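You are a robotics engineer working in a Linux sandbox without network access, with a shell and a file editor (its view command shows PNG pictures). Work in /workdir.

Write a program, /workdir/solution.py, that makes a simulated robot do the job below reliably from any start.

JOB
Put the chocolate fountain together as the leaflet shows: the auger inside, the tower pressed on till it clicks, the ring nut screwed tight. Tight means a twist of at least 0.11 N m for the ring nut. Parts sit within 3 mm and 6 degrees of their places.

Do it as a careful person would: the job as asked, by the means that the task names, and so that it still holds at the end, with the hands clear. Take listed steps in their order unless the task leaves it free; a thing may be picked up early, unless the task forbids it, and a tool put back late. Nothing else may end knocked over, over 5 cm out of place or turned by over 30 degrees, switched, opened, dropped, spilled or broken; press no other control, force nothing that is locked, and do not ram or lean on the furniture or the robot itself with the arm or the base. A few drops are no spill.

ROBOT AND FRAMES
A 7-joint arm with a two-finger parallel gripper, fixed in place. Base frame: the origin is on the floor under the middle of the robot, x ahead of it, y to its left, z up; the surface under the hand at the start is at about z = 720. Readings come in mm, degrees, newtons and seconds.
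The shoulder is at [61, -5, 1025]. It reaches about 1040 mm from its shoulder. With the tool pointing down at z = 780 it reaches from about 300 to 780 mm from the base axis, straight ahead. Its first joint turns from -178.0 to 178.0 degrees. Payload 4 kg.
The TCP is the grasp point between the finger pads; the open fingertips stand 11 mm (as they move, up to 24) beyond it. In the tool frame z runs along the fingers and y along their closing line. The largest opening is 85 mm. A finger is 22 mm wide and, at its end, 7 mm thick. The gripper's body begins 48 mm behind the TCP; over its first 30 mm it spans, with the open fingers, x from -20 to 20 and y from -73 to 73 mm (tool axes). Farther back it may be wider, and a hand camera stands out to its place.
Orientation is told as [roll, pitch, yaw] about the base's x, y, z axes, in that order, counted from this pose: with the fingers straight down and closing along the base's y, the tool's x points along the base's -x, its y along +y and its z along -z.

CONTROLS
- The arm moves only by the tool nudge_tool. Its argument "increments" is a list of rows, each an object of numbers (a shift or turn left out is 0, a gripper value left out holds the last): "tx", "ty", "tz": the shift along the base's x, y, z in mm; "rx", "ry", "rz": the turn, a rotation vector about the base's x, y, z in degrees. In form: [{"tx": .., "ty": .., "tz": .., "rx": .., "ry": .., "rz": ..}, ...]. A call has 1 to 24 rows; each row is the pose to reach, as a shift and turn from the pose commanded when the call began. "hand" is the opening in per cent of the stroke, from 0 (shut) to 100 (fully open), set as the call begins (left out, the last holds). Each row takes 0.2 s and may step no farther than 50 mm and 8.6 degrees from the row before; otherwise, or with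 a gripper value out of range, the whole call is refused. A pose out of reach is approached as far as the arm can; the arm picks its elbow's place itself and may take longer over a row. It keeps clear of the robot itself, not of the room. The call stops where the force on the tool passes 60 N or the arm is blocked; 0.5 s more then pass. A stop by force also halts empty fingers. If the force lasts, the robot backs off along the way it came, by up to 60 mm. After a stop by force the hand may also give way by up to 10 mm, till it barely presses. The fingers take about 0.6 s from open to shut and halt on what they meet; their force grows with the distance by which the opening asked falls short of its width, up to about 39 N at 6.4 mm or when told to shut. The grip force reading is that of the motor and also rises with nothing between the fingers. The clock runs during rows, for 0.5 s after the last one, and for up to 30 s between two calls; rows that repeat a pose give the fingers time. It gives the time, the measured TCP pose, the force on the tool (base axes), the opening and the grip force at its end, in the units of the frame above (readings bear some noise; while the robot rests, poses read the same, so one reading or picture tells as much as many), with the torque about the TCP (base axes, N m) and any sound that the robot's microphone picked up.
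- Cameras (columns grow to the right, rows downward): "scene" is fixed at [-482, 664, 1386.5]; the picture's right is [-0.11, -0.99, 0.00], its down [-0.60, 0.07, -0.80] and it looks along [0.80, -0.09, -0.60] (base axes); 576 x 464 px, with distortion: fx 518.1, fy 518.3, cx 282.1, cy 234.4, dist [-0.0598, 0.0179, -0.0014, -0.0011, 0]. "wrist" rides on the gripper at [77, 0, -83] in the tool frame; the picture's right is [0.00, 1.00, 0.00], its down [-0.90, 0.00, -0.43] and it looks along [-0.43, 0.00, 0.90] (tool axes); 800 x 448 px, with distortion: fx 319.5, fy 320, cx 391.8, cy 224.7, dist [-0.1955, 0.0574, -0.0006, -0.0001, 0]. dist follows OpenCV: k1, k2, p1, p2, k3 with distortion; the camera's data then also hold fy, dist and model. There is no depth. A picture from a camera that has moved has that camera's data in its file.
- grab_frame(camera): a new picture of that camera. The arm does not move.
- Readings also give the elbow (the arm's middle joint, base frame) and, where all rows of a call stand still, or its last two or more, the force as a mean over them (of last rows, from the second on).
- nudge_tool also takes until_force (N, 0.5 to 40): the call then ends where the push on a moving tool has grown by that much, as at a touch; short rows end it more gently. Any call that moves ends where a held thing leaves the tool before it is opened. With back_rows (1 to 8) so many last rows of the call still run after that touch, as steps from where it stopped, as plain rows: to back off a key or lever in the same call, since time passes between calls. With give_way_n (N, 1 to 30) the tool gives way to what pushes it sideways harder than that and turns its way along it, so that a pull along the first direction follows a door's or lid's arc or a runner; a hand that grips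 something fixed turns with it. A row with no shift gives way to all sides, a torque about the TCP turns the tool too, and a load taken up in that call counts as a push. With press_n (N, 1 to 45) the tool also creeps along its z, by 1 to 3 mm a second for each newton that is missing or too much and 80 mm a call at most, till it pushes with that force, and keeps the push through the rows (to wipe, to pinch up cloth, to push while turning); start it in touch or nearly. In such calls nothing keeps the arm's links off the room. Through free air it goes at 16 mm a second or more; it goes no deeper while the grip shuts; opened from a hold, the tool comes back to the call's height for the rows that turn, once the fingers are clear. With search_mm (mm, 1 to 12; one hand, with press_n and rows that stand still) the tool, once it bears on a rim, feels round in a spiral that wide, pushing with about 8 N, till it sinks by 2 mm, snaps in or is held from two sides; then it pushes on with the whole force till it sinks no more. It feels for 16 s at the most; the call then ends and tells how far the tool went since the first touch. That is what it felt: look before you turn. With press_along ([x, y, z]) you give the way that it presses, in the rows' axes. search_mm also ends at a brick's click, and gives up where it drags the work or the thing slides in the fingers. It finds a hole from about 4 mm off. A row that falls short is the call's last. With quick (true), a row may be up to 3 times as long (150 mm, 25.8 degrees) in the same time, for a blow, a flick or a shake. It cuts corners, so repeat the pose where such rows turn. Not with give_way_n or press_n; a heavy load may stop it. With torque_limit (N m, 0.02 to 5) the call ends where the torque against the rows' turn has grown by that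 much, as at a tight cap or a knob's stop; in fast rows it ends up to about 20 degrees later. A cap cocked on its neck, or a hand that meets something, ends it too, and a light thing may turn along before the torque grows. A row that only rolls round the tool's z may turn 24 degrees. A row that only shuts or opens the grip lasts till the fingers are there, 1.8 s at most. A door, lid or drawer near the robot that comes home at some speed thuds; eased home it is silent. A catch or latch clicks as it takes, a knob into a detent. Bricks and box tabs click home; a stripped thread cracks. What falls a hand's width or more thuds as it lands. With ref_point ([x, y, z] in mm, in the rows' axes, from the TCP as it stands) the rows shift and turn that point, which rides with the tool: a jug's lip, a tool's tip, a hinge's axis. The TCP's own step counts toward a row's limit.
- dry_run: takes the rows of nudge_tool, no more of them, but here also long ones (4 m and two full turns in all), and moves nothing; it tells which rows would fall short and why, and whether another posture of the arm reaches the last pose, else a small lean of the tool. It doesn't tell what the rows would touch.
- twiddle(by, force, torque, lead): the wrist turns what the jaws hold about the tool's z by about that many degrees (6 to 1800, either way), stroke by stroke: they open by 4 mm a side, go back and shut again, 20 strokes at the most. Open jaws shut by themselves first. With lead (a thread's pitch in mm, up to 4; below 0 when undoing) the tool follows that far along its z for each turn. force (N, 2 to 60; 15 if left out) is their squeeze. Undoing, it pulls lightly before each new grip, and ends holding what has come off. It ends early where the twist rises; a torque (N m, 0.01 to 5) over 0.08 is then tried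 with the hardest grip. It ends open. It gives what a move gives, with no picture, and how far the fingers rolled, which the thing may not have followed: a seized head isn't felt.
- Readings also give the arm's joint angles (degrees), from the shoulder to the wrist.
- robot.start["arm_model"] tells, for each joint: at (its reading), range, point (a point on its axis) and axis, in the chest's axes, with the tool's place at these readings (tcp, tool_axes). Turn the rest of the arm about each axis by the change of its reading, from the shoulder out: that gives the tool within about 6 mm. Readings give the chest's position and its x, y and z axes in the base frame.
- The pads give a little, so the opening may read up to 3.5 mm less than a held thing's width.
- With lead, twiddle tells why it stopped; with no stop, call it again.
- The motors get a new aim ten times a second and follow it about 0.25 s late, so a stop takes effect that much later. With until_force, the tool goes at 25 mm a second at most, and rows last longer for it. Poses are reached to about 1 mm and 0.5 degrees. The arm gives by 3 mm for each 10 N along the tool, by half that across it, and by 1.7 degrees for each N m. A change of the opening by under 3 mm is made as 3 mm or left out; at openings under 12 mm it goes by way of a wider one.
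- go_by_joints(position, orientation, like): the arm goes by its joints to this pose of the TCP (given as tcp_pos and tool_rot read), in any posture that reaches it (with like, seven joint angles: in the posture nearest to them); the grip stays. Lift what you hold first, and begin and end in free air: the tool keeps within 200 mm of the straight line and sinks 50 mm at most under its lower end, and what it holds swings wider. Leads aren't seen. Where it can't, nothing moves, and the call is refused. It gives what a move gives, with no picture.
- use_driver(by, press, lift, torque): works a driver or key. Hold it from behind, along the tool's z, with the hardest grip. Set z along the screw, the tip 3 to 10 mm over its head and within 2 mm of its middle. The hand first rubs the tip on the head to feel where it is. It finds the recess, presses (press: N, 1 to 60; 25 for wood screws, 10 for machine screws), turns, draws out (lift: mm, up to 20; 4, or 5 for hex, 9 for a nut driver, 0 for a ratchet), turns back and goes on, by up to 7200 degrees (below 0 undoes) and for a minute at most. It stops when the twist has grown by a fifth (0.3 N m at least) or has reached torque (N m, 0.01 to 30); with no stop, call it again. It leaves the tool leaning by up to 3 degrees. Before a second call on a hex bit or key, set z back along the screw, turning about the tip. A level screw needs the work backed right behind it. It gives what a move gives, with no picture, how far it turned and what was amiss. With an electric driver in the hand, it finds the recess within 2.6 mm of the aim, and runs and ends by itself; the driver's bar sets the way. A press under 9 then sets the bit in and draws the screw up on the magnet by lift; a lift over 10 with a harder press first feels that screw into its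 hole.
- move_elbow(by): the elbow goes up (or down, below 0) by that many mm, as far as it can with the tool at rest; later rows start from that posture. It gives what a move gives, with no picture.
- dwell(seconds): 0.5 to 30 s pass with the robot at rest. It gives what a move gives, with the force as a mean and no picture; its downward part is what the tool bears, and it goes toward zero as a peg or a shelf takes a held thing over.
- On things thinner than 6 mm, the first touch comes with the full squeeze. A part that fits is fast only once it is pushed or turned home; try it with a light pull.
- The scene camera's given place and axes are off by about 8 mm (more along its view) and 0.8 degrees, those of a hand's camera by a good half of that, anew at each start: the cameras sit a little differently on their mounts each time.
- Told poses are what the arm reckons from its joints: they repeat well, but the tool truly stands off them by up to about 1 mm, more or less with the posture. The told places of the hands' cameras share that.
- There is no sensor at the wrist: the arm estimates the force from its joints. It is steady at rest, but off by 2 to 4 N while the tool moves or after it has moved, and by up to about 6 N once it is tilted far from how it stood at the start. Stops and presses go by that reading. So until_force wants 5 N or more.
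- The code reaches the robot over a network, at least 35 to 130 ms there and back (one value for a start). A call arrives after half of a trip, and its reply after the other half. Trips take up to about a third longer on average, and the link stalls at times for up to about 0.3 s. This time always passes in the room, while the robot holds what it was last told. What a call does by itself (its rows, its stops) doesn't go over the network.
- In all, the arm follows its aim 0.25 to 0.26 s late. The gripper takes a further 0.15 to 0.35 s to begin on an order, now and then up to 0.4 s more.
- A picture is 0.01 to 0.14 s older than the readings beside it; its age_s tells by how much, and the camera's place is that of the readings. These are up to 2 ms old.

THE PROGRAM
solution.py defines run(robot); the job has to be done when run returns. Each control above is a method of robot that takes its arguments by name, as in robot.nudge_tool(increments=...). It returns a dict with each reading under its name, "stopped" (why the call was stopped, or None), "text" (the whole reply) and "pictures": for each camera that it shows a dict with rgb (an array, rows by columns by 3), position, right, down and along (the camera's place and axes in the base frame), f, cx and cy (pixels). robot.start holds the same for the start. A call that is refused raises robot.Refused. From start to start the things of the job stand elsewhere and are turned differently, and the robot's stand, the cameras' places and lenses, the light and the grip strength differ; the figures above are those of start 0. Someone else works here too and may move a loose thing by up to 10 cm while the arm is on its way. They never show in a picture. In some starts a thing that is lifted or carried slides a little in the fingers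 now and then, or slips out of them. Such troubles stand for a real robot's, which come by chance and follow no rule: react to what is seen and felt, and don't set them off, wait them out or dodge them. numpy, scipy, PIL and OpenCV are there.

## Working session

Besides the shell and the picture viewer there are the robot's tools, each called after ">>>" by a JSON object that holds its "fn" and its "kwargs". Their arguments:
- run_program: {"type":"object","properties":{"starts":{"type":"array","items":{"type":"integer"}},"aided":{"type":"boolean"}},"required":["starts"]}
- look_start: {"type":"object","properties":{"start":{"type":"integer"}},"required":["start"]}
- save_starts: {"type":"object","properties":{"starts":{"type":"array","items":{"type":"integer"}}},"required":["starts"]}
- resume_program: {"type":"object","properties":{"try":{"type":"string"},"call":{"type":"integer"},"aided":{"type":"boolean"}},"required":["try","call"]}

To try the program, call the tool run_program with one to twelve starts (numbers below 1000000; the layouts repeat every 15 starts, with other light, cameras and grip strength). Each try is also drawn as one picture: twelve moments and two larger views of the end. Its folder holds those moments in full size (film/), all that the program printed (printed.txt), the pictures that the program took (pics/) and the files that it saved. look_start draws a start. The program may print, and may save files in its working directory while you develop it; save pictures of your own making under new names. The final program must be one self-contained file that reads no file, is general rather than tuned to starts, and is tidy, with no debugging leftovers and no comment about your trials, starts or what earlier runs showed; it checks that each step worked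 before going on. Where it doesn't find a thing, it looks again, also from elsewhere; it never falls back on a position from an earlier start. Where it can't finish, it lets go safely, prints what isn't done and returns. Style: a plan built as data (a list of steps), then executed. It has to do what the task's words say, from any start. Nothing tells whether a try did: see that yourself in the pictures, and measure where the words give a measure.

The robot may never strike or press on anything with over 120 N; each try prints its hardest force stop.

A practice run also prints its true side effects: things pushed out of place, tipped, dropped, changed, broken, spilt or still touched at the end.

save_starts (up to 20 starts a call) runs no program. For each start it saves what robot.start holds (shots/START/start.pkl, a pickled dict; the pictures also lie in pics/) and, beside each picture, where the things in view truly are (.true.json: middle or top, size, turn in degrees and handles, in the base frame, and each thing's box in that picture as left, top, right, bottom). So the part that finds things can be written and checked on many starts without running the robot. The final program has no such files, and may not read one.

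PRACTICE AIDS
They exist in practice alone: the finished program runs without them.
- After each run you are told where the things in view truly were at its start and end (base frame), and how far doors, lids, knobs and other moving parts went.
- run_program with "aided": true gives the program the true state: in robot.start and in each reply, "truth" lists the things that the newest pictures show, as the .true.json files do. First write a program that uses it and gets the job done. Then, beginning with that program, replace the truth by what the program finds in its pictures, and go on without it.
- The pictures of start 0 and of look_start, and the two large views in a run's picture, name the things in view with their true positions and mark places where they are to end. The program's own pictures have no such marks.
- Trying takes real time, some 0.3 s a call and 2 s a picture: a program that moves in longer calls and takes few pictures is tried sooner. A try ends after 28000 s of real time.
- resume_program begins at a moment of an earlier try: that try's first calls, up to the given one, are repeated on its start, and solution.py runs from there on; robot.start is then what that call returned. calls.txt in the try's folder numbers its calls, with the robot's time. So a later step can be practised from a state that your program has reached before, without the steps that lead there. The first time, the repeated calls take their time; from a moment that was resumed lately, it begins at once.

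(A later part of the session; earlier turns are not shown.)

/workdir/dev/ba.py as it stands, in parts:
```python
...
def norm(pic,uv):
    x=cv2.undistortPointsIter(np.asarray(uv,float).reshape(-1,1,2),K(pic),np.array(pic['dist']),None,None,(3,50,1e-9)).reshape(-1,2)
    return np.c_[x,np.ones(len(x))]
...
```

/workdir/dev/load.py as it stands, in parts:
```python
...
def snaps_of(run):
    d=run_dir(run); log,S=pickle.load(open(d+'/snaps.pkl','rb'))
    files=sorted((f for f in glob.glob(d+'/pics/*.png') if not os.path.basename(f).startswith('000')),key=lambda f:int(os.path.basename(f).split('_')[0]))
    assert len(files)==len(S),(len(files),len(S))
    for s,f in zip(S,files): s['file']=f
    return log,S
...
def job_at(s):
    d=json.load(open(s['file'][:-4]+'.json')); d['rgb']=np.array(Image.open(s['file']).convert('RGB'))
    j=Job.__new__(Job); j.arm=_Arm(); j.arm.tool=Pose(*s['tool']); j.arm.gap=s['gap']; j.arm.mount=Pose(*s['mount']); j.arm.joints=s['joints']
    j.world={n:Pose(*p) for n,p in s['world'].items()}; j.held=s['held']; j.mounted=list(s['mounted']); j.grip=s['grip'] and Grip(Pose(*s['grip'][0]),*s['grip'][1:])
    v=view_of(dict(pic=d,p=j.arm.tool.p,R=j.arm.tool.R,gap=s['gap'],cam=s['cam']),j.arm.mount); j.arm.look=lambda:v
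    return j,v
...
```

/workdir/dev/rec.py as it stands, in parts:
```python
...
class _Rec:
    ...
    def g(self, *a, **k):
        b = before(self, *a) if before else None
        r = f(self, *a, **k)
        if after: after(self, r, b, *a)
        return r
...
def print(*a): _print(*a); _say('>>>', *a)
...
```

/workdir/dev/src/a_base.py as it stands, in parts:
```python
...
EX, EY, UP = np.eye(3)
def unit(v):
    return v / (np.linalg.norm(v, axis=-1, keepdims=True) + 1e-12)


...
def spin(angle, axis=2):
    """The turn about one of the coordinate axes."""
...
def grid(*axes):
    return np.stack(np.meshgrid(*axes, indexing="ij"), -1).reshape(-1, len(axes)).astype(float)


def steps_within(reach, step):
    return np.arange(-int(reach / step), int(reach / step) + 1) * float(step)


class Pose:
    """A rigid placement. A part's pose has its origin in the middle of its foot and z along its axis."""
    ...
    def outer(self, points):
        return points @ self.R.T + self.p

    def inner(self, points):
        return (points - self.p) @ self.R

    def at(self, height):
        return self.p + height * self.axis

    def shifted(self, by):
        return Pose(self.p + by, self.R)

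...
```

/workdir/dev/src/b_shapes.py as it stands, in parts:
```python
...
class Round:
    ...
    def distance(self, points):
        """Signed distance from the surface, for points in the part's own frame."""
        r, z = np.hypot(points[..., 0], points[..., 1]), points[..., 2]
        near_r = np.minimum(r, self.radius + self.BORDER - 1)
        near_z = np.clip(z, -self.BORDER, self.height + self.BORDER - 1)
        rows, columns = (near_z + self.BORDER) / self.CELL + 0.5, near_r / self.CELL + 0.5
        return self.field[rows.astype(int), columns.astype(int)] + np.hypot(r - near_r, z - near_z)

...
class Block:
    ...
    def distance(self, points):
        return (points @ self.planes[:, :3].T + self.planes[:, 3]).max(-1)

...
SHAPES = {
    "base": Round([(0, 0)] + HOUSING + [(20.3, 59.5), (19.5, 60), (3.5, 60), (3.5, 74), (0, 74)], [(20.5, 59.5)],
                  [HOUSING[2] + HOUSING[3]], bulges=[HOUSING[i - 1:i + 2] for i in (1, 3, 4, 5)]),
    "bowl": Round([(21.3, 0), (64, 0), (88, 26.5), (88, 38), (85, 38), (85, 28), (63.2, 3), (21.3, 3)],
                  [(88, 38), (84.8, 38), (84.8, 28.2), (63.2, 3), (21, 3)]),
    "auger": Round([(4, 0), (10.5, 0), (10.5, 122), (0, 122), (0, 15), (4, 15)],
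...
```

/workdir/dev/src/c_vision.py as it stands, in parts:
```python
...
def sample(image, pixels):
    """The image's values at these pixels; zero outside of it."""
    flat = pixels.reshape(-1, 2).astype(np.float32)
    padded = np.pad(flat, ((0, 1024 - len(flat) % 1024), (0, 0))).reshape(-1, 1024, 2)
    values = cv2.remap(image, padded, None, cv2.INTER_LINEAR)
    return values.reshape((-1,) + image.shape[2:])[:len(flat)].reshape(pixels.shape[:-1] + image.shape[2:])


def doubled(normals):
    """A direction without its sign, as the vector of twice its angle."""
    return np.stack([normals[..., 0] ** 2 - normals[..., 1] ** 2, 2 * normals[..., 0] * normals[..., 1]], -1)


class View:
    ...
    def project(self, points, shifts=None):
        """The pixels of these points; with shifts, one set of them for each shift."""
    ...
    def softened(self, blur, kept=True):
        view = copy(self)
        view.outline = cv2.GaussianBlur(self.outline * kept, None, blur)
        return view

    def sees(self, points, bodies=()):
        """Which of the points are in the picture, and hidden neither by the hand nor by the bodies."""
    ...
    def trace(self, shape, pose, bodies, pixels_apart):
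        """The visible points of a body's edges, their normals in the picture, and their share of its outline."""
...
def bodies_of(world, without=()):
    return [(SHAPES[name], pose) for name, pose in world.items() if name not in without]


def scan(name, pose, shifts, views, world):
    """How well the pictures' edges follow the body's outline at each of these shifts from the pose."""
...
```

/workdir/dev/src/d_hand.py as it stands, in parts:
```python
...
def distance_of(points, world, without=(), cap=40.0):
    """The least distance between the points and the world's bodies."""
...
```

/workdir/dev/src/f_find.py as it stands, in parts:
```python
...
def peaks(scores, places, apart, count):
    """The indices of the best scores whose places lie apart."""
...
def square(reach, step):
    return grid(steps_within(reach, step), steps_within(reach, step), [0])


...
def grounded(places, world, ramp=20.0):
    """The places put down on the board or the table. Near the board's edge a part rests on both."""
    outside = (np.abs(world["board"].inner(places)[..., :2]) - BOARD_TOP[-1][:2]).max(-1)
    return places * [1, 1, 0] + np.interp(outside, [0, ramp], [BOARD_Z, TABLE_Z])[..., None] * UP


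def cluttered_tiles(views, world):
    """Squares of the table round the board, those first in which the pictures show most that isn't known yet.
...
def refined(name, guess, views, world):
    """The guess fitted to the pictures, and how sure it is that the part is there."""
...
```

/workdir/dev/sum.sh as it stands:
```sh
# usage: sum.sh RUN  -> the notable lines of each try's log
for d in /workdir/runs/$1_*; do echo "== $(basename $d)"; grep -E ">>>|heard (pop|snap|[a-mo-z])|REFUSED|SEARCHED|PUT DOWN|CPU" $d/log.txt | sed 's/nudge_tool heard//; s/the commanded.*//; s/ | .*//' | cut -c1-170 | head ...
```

```bash
cd /workdir; sh dev/sum.sh 047 14; grep -n "small tier" runs/047_start57/log.txt | head; ls runs/047_start57/ runs/047_start57/film
```

```text
== 047_start45
[139 p26 240s]  snap
[168 p30 300s] >>> slide the large tier down the tower: the large tier has left the fingers
[181 p34 316s] SEARCHED {'large tier': ([398.0, 290.0, 739.0], 4), 'ring nut': ([317.0, 326.0, 731.0], 1)}
[391 p66 634s] twiddle heard pop
[392 p66 635s]  snap
[408 p68 661s] twiddle heard pop
[409 p68 663s]  snap
[425 p70 685s] twiddle heard pop
[426 p70 687s]  snap
[442 p72 712s] twiddle heard pop
[516 p82 887s] >>> screw the ring nut tight: the tower has come loose
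[526 p83 911s]  snap
[576 p89 991s] >>> The fountain is put together.
[576 p89 991s] CPU 85 s
== 047_start54
[108 p22 200s] REFUSED go_by_joints it found no way there; nothing moved
[153 p27 257s]  snap
[316 p50 510s] >>> put the crown on: the fingers did not shut on the crown as planned
[330 p54 530s] SEARCHED {'crown': ([81.0, 561.0, 732.0], 1)}
[435 p70 714s] twiddle heard pop
[436 p70 715s]  snap
[448 p72 736s] twiddle heard pop
[449 p72 738s]  snap
[478 p76 818s] twiddle heard pop
[492 p78 836s] >>> screw the ring nut tight: the tower has come loose
[502 p79 857s]  snap
[534 p82 899s] twiddle heard pop
[549 p84 920s] >>> screw the ring nut tight: the tower has come loose
[564 p85 947s]  snap
== 047_start57
[42 p9 117s] PUT DOWN ring nut [562.6 152.2 760.9]
[66 p15 160s] SEARCHED {'tower': ([728.0, -24.0, 748.0], 88)}
[190 p33 347s]  snap
[214 p36 389s] >>> slide the large tier down the tower: the large tier has left the fingers
[227 p40 409s] SEARCHED {'large tier': ([559.0, -46.0, 740.0], 0)}
[324 p55 571s] >>> slide the small tier down the tower: the small tier has left the fingers
[356 p64 634s] SEARCHED {'small tier': False}
[356 p64 634s] >>> slide the small tier down the tower: the small tier is not to be seen
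[386 p73 695s] SEARCHED {'small tier': False}
[386 p73 695s] >>> slide the small tier down the tower: the small tier is not to be seen
[416 p82 755s] SEARCHED {'small tier': False}
[416 p82 755s] >>> slide the small tier down the tower: the small tier is not to be seen
[446 p91 816s] SEARCHED {'small tier': False}
[446 p91 816s] >>> slide the small tier down the tower: the small tier is not to be seen
== 047_start60
[144 p26 245s]  snap
[364 p60 589s]  pop
[365 p60 591s]  snap
[395 p64 630s] twiddle heard pop
[396 p64 632s]  snap
[412 p66 657s] twiddle heard pop
[413 p66 659s]  snap
[429 p68 682s] twiddle heard pop
[505 p78 866s] >>> screw the ring nut tight: the tower has come loose
[516 p79 888s]  snap
[562 p85 966s] >>> The fountain is put together.
[562 p85 966s] CPU 84 s
== 047_start61
[40 p9 111s] PUT DOWN ring nut [581.9   2.4 759.7]
[133 p26 260s] REFUSED go_by_joints it found no way there; nothing moved
[181 p30 319s]  snap
[187 p31 327s] >>> slide the large tier down the tower: there is no clear way for the hand
[403 p64 666s] twiddle heard pop
[404 p64 668s]  snap
[416 p66 688s] twiddle heard pop
[417 p66 690s]  snap
[433 p68 714s] twiddle heard pop
[434 p68 716s]  snap
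[450 p70 740s] twiddle heard pop
[508 p78 879s] >>> screw the ring nut tight: the tower has come loose
[518 p79 900s]  snap
[545 p82 938s] twiddle heard pop
== 047_start62
[148 p26 259s]  snap
[438 p68 696s]  pop
[439 p68 718s] twiddle heard snap
[483 p74 841s] twiddle heard pop
[495 p76 859s] >>> screw the ring nut tight: the tower has come loose
[505 p77 881s]  snap
[534 p80 927s] twiddle heard pop
[548 p82 948s] >>> screw the ring nut tight: the tower has come loose
[558 p83 969s]  snap
[589 p86 1016s] twiddle heard pop
[603 p88 1036s] >>> screw the ring nut tight: the tower has come loose
[617 p89 1060s]  snap
[660 p95 1137s] >>> The fountain is put together.
[660 p95 1137s] CPU 97 s
67:[308 p53 536s] TAKE small tier cost 31 lean 16 open 58 [ 19.  48.   0.  91. -12.  53. 150.]
72:[324 p55 571s] >>> slide the small tier down the tower: the small tier has left the fingers
73:[356 p64 634s] SEARCHED {'small tier': False}
74:[356 p64 634s] >>> slide the small tier down the tower: the small tier is not to be seen
75:[386 p73 695s] SEARCHED {'small tier': False}
76:[386 p73 695s] >>> slide the small tier down the tower: the small tier is not to be seen
77:[416 p82 755s] SEARCHED {'small tier': False}
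78:[416 p82 755s] >>> slide the small tier down the tower: the small tier is not to be seen
79:[446 p91 816s] SEARCHED {'small tier': False}
80:[446 p91 816s] >>> slide the small tier down the tower: the small tier is not to be seen
runs/047_start57/:
calls.txt
film
film.png
log.txt
pics
printed.txt
snaps.pkl
solution.py

runs/047_start57/film:
00_0s.png
01_32s.png
02_91s.png
03_134s.png
04_173s.png
05_241s.png
06_304s.png
07_420s.png
08_519s.png
09_722s.png
10_850s.png
11_944s.png
```

View /workdir/runs/047_start57/film.png

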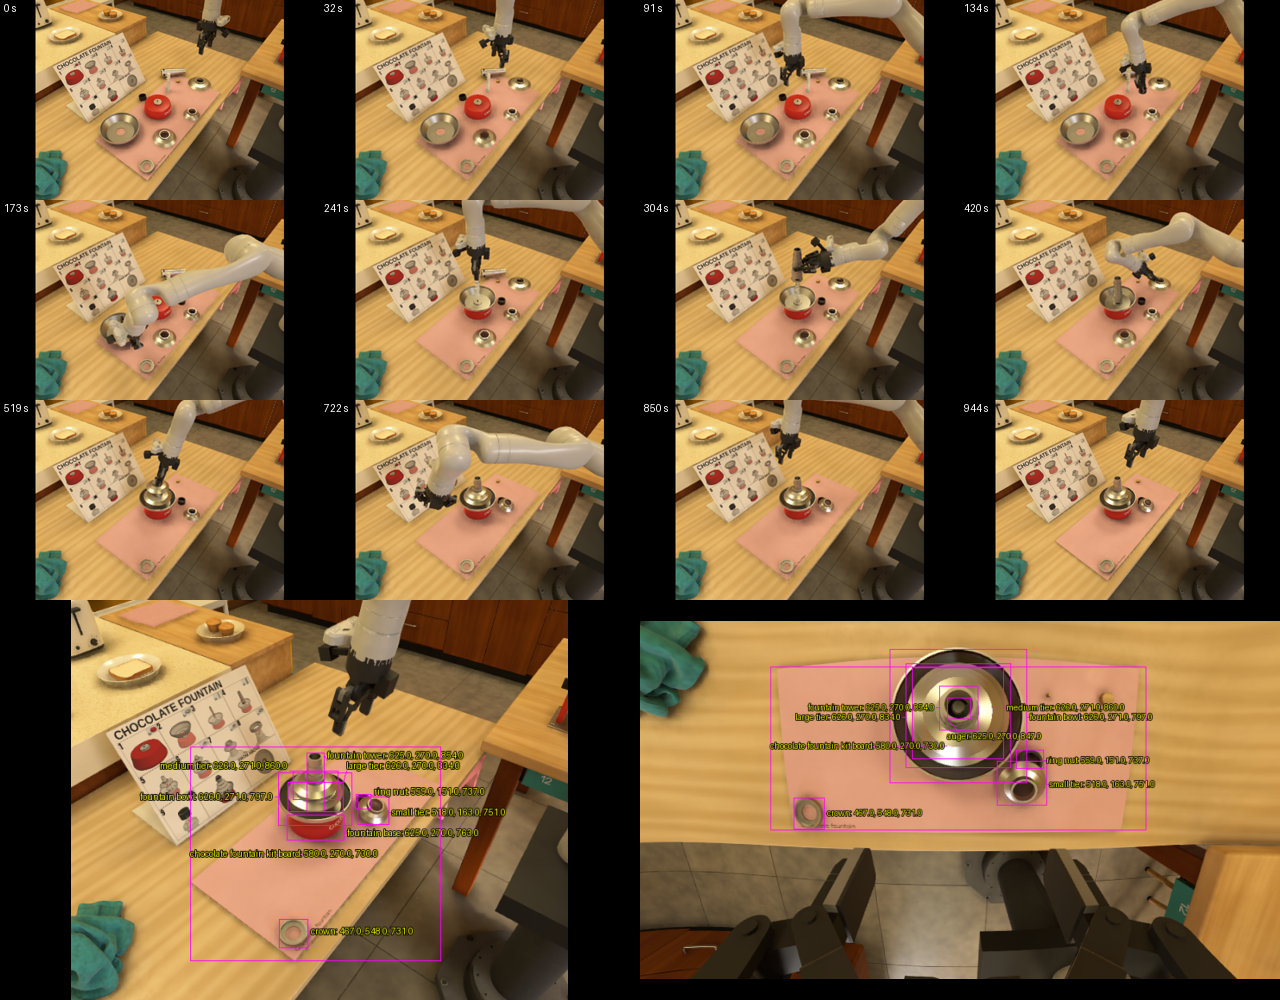

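```bash
cd /workdir; export OMP_NUM_THREADS=1 OPENBLAS_NUM_THREADS=1; cat > /tmp/t1.py <<'E'
exec(open('/workdir/dev/load.py').read())
for run,name,a,b in (('047_start57','small tier',55,66),('042_start45','large tier',29,42),('042_start51','tower',20,36)):
    log,S=snaps_of(run); print(run,len(S))
    for k in range(a,min(b,len(S))):
        s=S[k]; t=s['truth'].get(name); print(' ',k,s['held'],np.round(s['tool'][0]),name in s['world'],t and (t['centre'],t['tilt']))
print(S[k]['truth'].get('base'))
log,S=snaps_of('047_start57'); print(S[57]['truth']['small tier'])
E
python3 /tmp/t1.py
```

```text
047_start57 110
  55 small tier [473. 194. 803.] False ([471.0, 195.0, 775.0], 0)
  56 None [ 534.  270. 1059.] False ([518.0, 163.0, 751.0], 18)
  57 None [ 534.  270. 1059.] False ([518.0, 163.0, 751.0], 18)
  58 None [539. 477. 979.] False ([518.0, 163.0, 751.0], 18)
  59 None [579.  43. 978.] False ([518.0, 163.0, 751.0], 18)
  60 None [615. 536. 981.] False ([518.0, 163.0, 751.0], 18)
  61 None [689. -52. 998.] False ([518.0, 163.0, 751.0], 18)
  62 None [ 435.  270. 1009.] False ([518.0, 163.0, 751.0], 18)
  63 None [499. 642. 997.] False ([518.0, 163.0, 751.0], 18)
  64 None [ 525. -160. 1009.] False ([518.0, 163.0, 751.0], 18)
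  65 None [ 535.  270. 1058.] False ([518.0, 163.0, 751.0], 18)
042_start45 85
  29 None [466. 366. 801.] True ([421.0, 392.0, 739.0], 0)
  30 large tier [430. 388. 801.] False ([421.0, 393.0, 775.0], 0)
  31 None [ 258.  570. 1059.] False ([266.0, 586.0, 826.0], 127)
  32 None [ 258.  570. 1059.] False ([266.0, 586.0, 826.0], 127)
  33 None [115. 719. 979.] False ([266.0, 586.0, 826.0], 127)
  34 None [450. 441. 979.] False ([266.0, 586.0, 826.0], 127)
  35 None [152. 793. 982.] False ([266.0, 586.0, 826.0], 127)
  36 None [594. 452. 998.] False ([266.0, 586.0, 826.0], 127)
  37 None [ 187.  499. 1009.] False ([266.0, 586.0, 826.0], 127)
  38 None [-46. 772. 980.] False ([266.0, 586.0, 826.0], 127)
  39 None [ 554.  259. 1009.] False ([266.0, 586.0, 826.0], 127)
  40 None [ 258.  570. 1059.] False ([266.0, 586.0, 826.0], 127)
  41 None [ 258.  570. 1059.] False ([266.0, 586.0, 826.0], 127)
042_start51 81
  20 auger [346. 466. 932.] True ([607.0, 214.0, 742.0], 94)
  21 auger [347. 466. 934.] True ([607.0, 214.0, 742.0], 94)
  22 auger [348. 466. 933.] True ([607.0, 214.0, 742.0], 94)
  23 None [346. 467. 965.] True ([607.0, 214.0, 742.0], 94)
  24 None [ 260.  429. 1059.] True ([607.0, 214.0, 742.0], 94)
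  25 None [598. 207. 803.] True ([607.0, 214.0, 742.0], 94)
  26 tower [611. 217. 786.] False ([607.0, 214.0, 776.0], 94)
  27 None [ 260.  429. 1059.] False ([691.0, -128.0, 742.0], 94)
  28 None [ 260.  429. 1059.] False ([691.0, -128.0, 742.0], 94)
  29 None [117. 578. 980.] False ([691.0, -128.0, 742.0], 94)
  30 None [452. 300. 979.] False ([691.0, -128.0, 742.0], 94)
  31 None [132. 719. 992.] False ([691.0, -128.0, 742.0], 94)
  32 None [597. 311. 999.] False ([691.0, -128.0, 742.0], 94)
  33 None [ 189.  358. 1009.] False ([691.0, -128.0, 742.0], 94)
  34 None [ -36.  715. 1009.] False ([691.0, -128.0, 742.0], 94)
  35 None [ 557.  117. 1008.] False ([691.0, -128.0, 742.0], 94)
None
{'name': 'small tier', 'centre': [518.0, 163.0, 751.0], 'size': [82.0, 82.0, 27.0], 'yaw': -127.0, 'tilt': 18, 'foot_top_z': [722.0, 780.0]}
```

```bash
cd /workdir; export OMP_NUM_THREADS=1 OPENBLAS_NUM_THREADS=1; cp -r dev/src dev/src_047; cat > /tmp/t2.py <<'E'
exec(open('/workdir/dev/load.py').read())
def resting(name, axes):
    shape = SHAPES[name]
    lowest = (shape.section @ [-np.hypot(*axes[2, :2]), axes[2, 2]]).min()
    return Pose(-lowest * UP - axes @ shape.middle * [1, 1, 0], axes)
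def attitudes(name,d=9):
    step = np.degrees(d / SHAPES[name].reach)
    tilts = np.linspace(0, 180, int(180 / step) + 1)
    return [resting(name, spin(heading) @ spin(tilt, 1)) for tilt in tilts if tilt<=90 or name!='ring nut'
            for heading in np.linspace(0, 360, int(360 * np.sin(np.radians(tilt)) / step) + 1, endpoint=False)]
class Relief:
    CELL=2.0
    def __init__(self, world):
        self.corner = world["board"].p - [1000, 1000, 0]
        self.map = np.zeros((1000, 1000), np.float32)
        for shape, pose in bodies_of(world, ["board", "leaflet", "pin", "peg"]):
            points = grid(*[steps_within(shape.reach, self.CELL)] * 3) + pose.outer(shape.middle)
            points = points[shape.distance(pose.inner(points)) < 0.5]
            np.maximum.at(self.map, tuple(((points - self.corner) / self.CELL).round().astype(int).T[1::-1]), points[:, 2])
    def landing(self, skin, spots):
        cells=(skin[:,:2]+(spots-self.corner)[:,None,:2])/self.CELL
        return (sample(self.map,cells)-skin[:,2]).max(1)
def masked(view, world, blur):
    known=np.zeros_like(view.outline)
    for n in world:
        P,N,_=view.trace(SHAPES[n],world[n],bodies_of(world,[n]),2)
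        for u,d in zip(view.project(P).round().astype(int),doubled(N)): cv2.circle(known,tuple(map(int,u)),2,tuple(map(float,d)),-1)
    v=view.softened(blur,((unit(view.outline)*known).sum(2)<0.7)[...,None]); return v
def search(name,views,world,tiles,blur,step,d,mask,truth):
    t0=time.time(); rel=Relief(world)
    soft=[masked(v,world,blur) if mask else v.softened(blur) for v in views]
    for v in soft: v.covers=[]
    spots=square(30,step)@world['board'].R.T
    G,Sc=[],[]
    for tile in tiles:
        pts=tile+square(24,12)+10*UP; pts[:,2]=np.maximum(pts[:,2],rel.landing(np.zeros((1,3)),pts)+10)
        worth=[v.sees(pts,bodies_of(world)).mean()**2/np.linalg.norm(v.camera.p-tile) for v in views]
        near=[soft[k] for k in np.argsort(worth)[-3:]]
        for rest in attitudes(name,d):
            places=grounded(tile+spots,world); places[:,2]=np.maximum(places[:,2],rel.landing(rest.outer(SHAPES[name].skin[::3]),places))
            mid=np.median(places,0)
            m=scan(name,rest.shifted(mid),places-mid,near,{})
            G.append(rest.shifted(places[m.argmax()])); Sc.append(m.max())
    t1=time.time()
    keys=np.array([np.r_[g.outer(SHAPES[name].middle),g.axis*SHAPES[name].reach] for g in G])
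    for i in peaks(Sc,keys,15,8):
        p,sh=refined(name,G[i],views,world)
        print('   %.2f'%Sc[i],G[i].outer(SHAPES[name].middle).round(),round(G[i].tilt),'->',p.outer(SHAPES[name].middle).round(),round(p.tilt),'%.2f'%sh,'pen %.1f'%distance_of(p.outer(SHAPES[name].skin),world))
    print('  time %.0f + %.0f'%(t1-t0,time.time()-t1),len(G),'truth',truth['centre'],truth['tilt'])
if __name__=='__main__':
  for run,name,ks in (('047_start57','small tier',range(57,65)),('042_start45','large tier',range(32,40))):
    log,S=snaps_of(run); jv=[job_at(S[k]) for k in ks]; views=[v for j,v in jv]; world=jv[0][0].world
    tiles=[t for t,_ in cluttered_tiles(views,world)[:4]]+list(world['base'].p+square(60,60)@world['board'].R.T)
    print(run,np.array(tiles[:4]).round().tolist())
    for blur,step,d,mask in ((2,4,9,False),(2,4,9,True)):
        print(' ',blur,step,d,mask); search(name,views,world,tiles,blur,step,d,mask,S[ks[0]]['truth'][name])
E
python3 /tmp/t2.py
```

```text
047_start57 [[469.0, 150.0, 726.0], [529.0, 150.0, 726.0], [529.0, 210.0, 726.0], [769.0, 690.0, 726.0]]
  2 4 9 False
   0.43 [517. 162. 748.] 12 -> [518. 163. 751.] 18 0.63 pen -0.4
   0.39 [521. 166. 755.] 24 -> [518. 163. 751.] 18 0.63 pen -0.3
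   0.38 [665. 182. 847.] 132 -> [662. 187. 844.] 138 0.20 pen -1.3
   0.34 [661. 358. 851.] 120 -> [654. 358. 848.] 129 0.19 pen -1.3
   0.32 [597. 358. 843.] 144 -> [603. 362. 842.] 139 0.18 pen -1.3
   0.31 [685. 182. 822.] 60 -> [678. 180. 823.] 55 0.16 pen -1.0
   0.31 [677. 194. 856.] 120 -> [672. 190. 858.] 126 0.17 pen 0.0
   0.31 [517. 162. 750.] 144 -> [519. 162. 746.] 145 0.25 pen -2.9
  time 15 + 2 3848 truth [518.0, 163.0, 751.0] 18
  2 4 9 True
   0.43 [517. 162. 748.] 12 -> [518. 163. 751.] 18 0.63 pen -0.4
   0.39 [521. 166. 755.] 24 -> [518. 163. 751.] 18 0.63 pen -0.3
   0.31 [517. 162. 750.] 144 -> [519. 162. 746.] 145 0.25 pen -2.9
   0.30 [513. 166. 754.] 12 -> [519. 163. 751.] 8 0.34 pen -2.0
   0.30 [517. 166. 760.] 144 -> [517. 163. 758.] 144 0.22 pen 0.0
   0.30 [517. 166. 755.] 24 -> [518. 164. 754.] 18 0.34 pen -1.0
   0.29 [517. 166. 764.] 132 -> [520. 166. 763.] 125 0.24 pen -1.5
   0.29 [521. 162. 761.] 36 -> [518. 163. 751.] 18 0.63 pen -0.4
  time 15 + 2 3848 truth [518.0, 163.0, 751.0] 18
042_start45 [[127.0, 1033.0, 726.0], [42.0, 1033.0, 726.0], [84.0, 1075.0, 726.0], [296.0, 354.0, 726.0]]
  2 4 9 False
   0.41 [265. 588. 833.] 125 -> [266. 588. 826.] 124 0.65 pen -1.5
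   0.33 [381. 698. 805.] 78 -> [375. 704. 801.] 76 0.34 pen -1.0
   0.32 [367. 713. 839.] 102 -> [375. 709. 837.] 104 0.30 pen -1.5
   0.32 [392. 687. 806.] 78 -> [398. 680. 804.] 78 0.31 pen -1.5
   0.32 [367. 713. 811.] 70 -> [362. 720. 809.] 74 0.36 pen -1.0
   0.32 [  45. 1024.  767.] 125 -> [  43. 1026.  766.] 124 0.31 pen 40.0
   0.32 [319. 755. 829.] 70 -> [312. 760. 830.] 73 0.33 pen -0.9
   0.31 [406. 611. 836.] 125 -> [410. 607. 838.] 122 0.21 pen -1.5
  time 47 + 3 9100 truth [266.0, 586.0, 826.0] 127
  2 4 9 True
   0.36 [265. 588. 833.] 125 -> [266. 588. 826.] 124 0.65 pen -1.5
   0.32 [  45. 1024.  767.] 125 -> [  43. 1026.  766.] 124 0.31 pen 40.0
   0.31 [  76. 1101.  785.] 94 -> [  75. 1098.  782.] 96 0.39 pen 40.0
   0.28 [245. 597. 851.] 102 -> [243. 601. 855.] 101 0.23 pen 0.5
   0.27 [  82. 1038.  753.] 141 -> [  85. 1041.  750.] 136 0.20 pen 40.0
   0.27 [251. 585. 839.] 110 -> [252. 585. 838.] 109 0.27 pen -1.5
   0.26 [  67. 1081.  787.] 86 -> [  67. 1084.  783.] 90 0.42 pen 40.0
   0.26 [  25. 1016.  767.] 125 -> [  29. 1021.  765.] 129 0.22 pen 40.0
  time 46 + 2 9100 truth [266.0, 586.0, 826.0] 127
```

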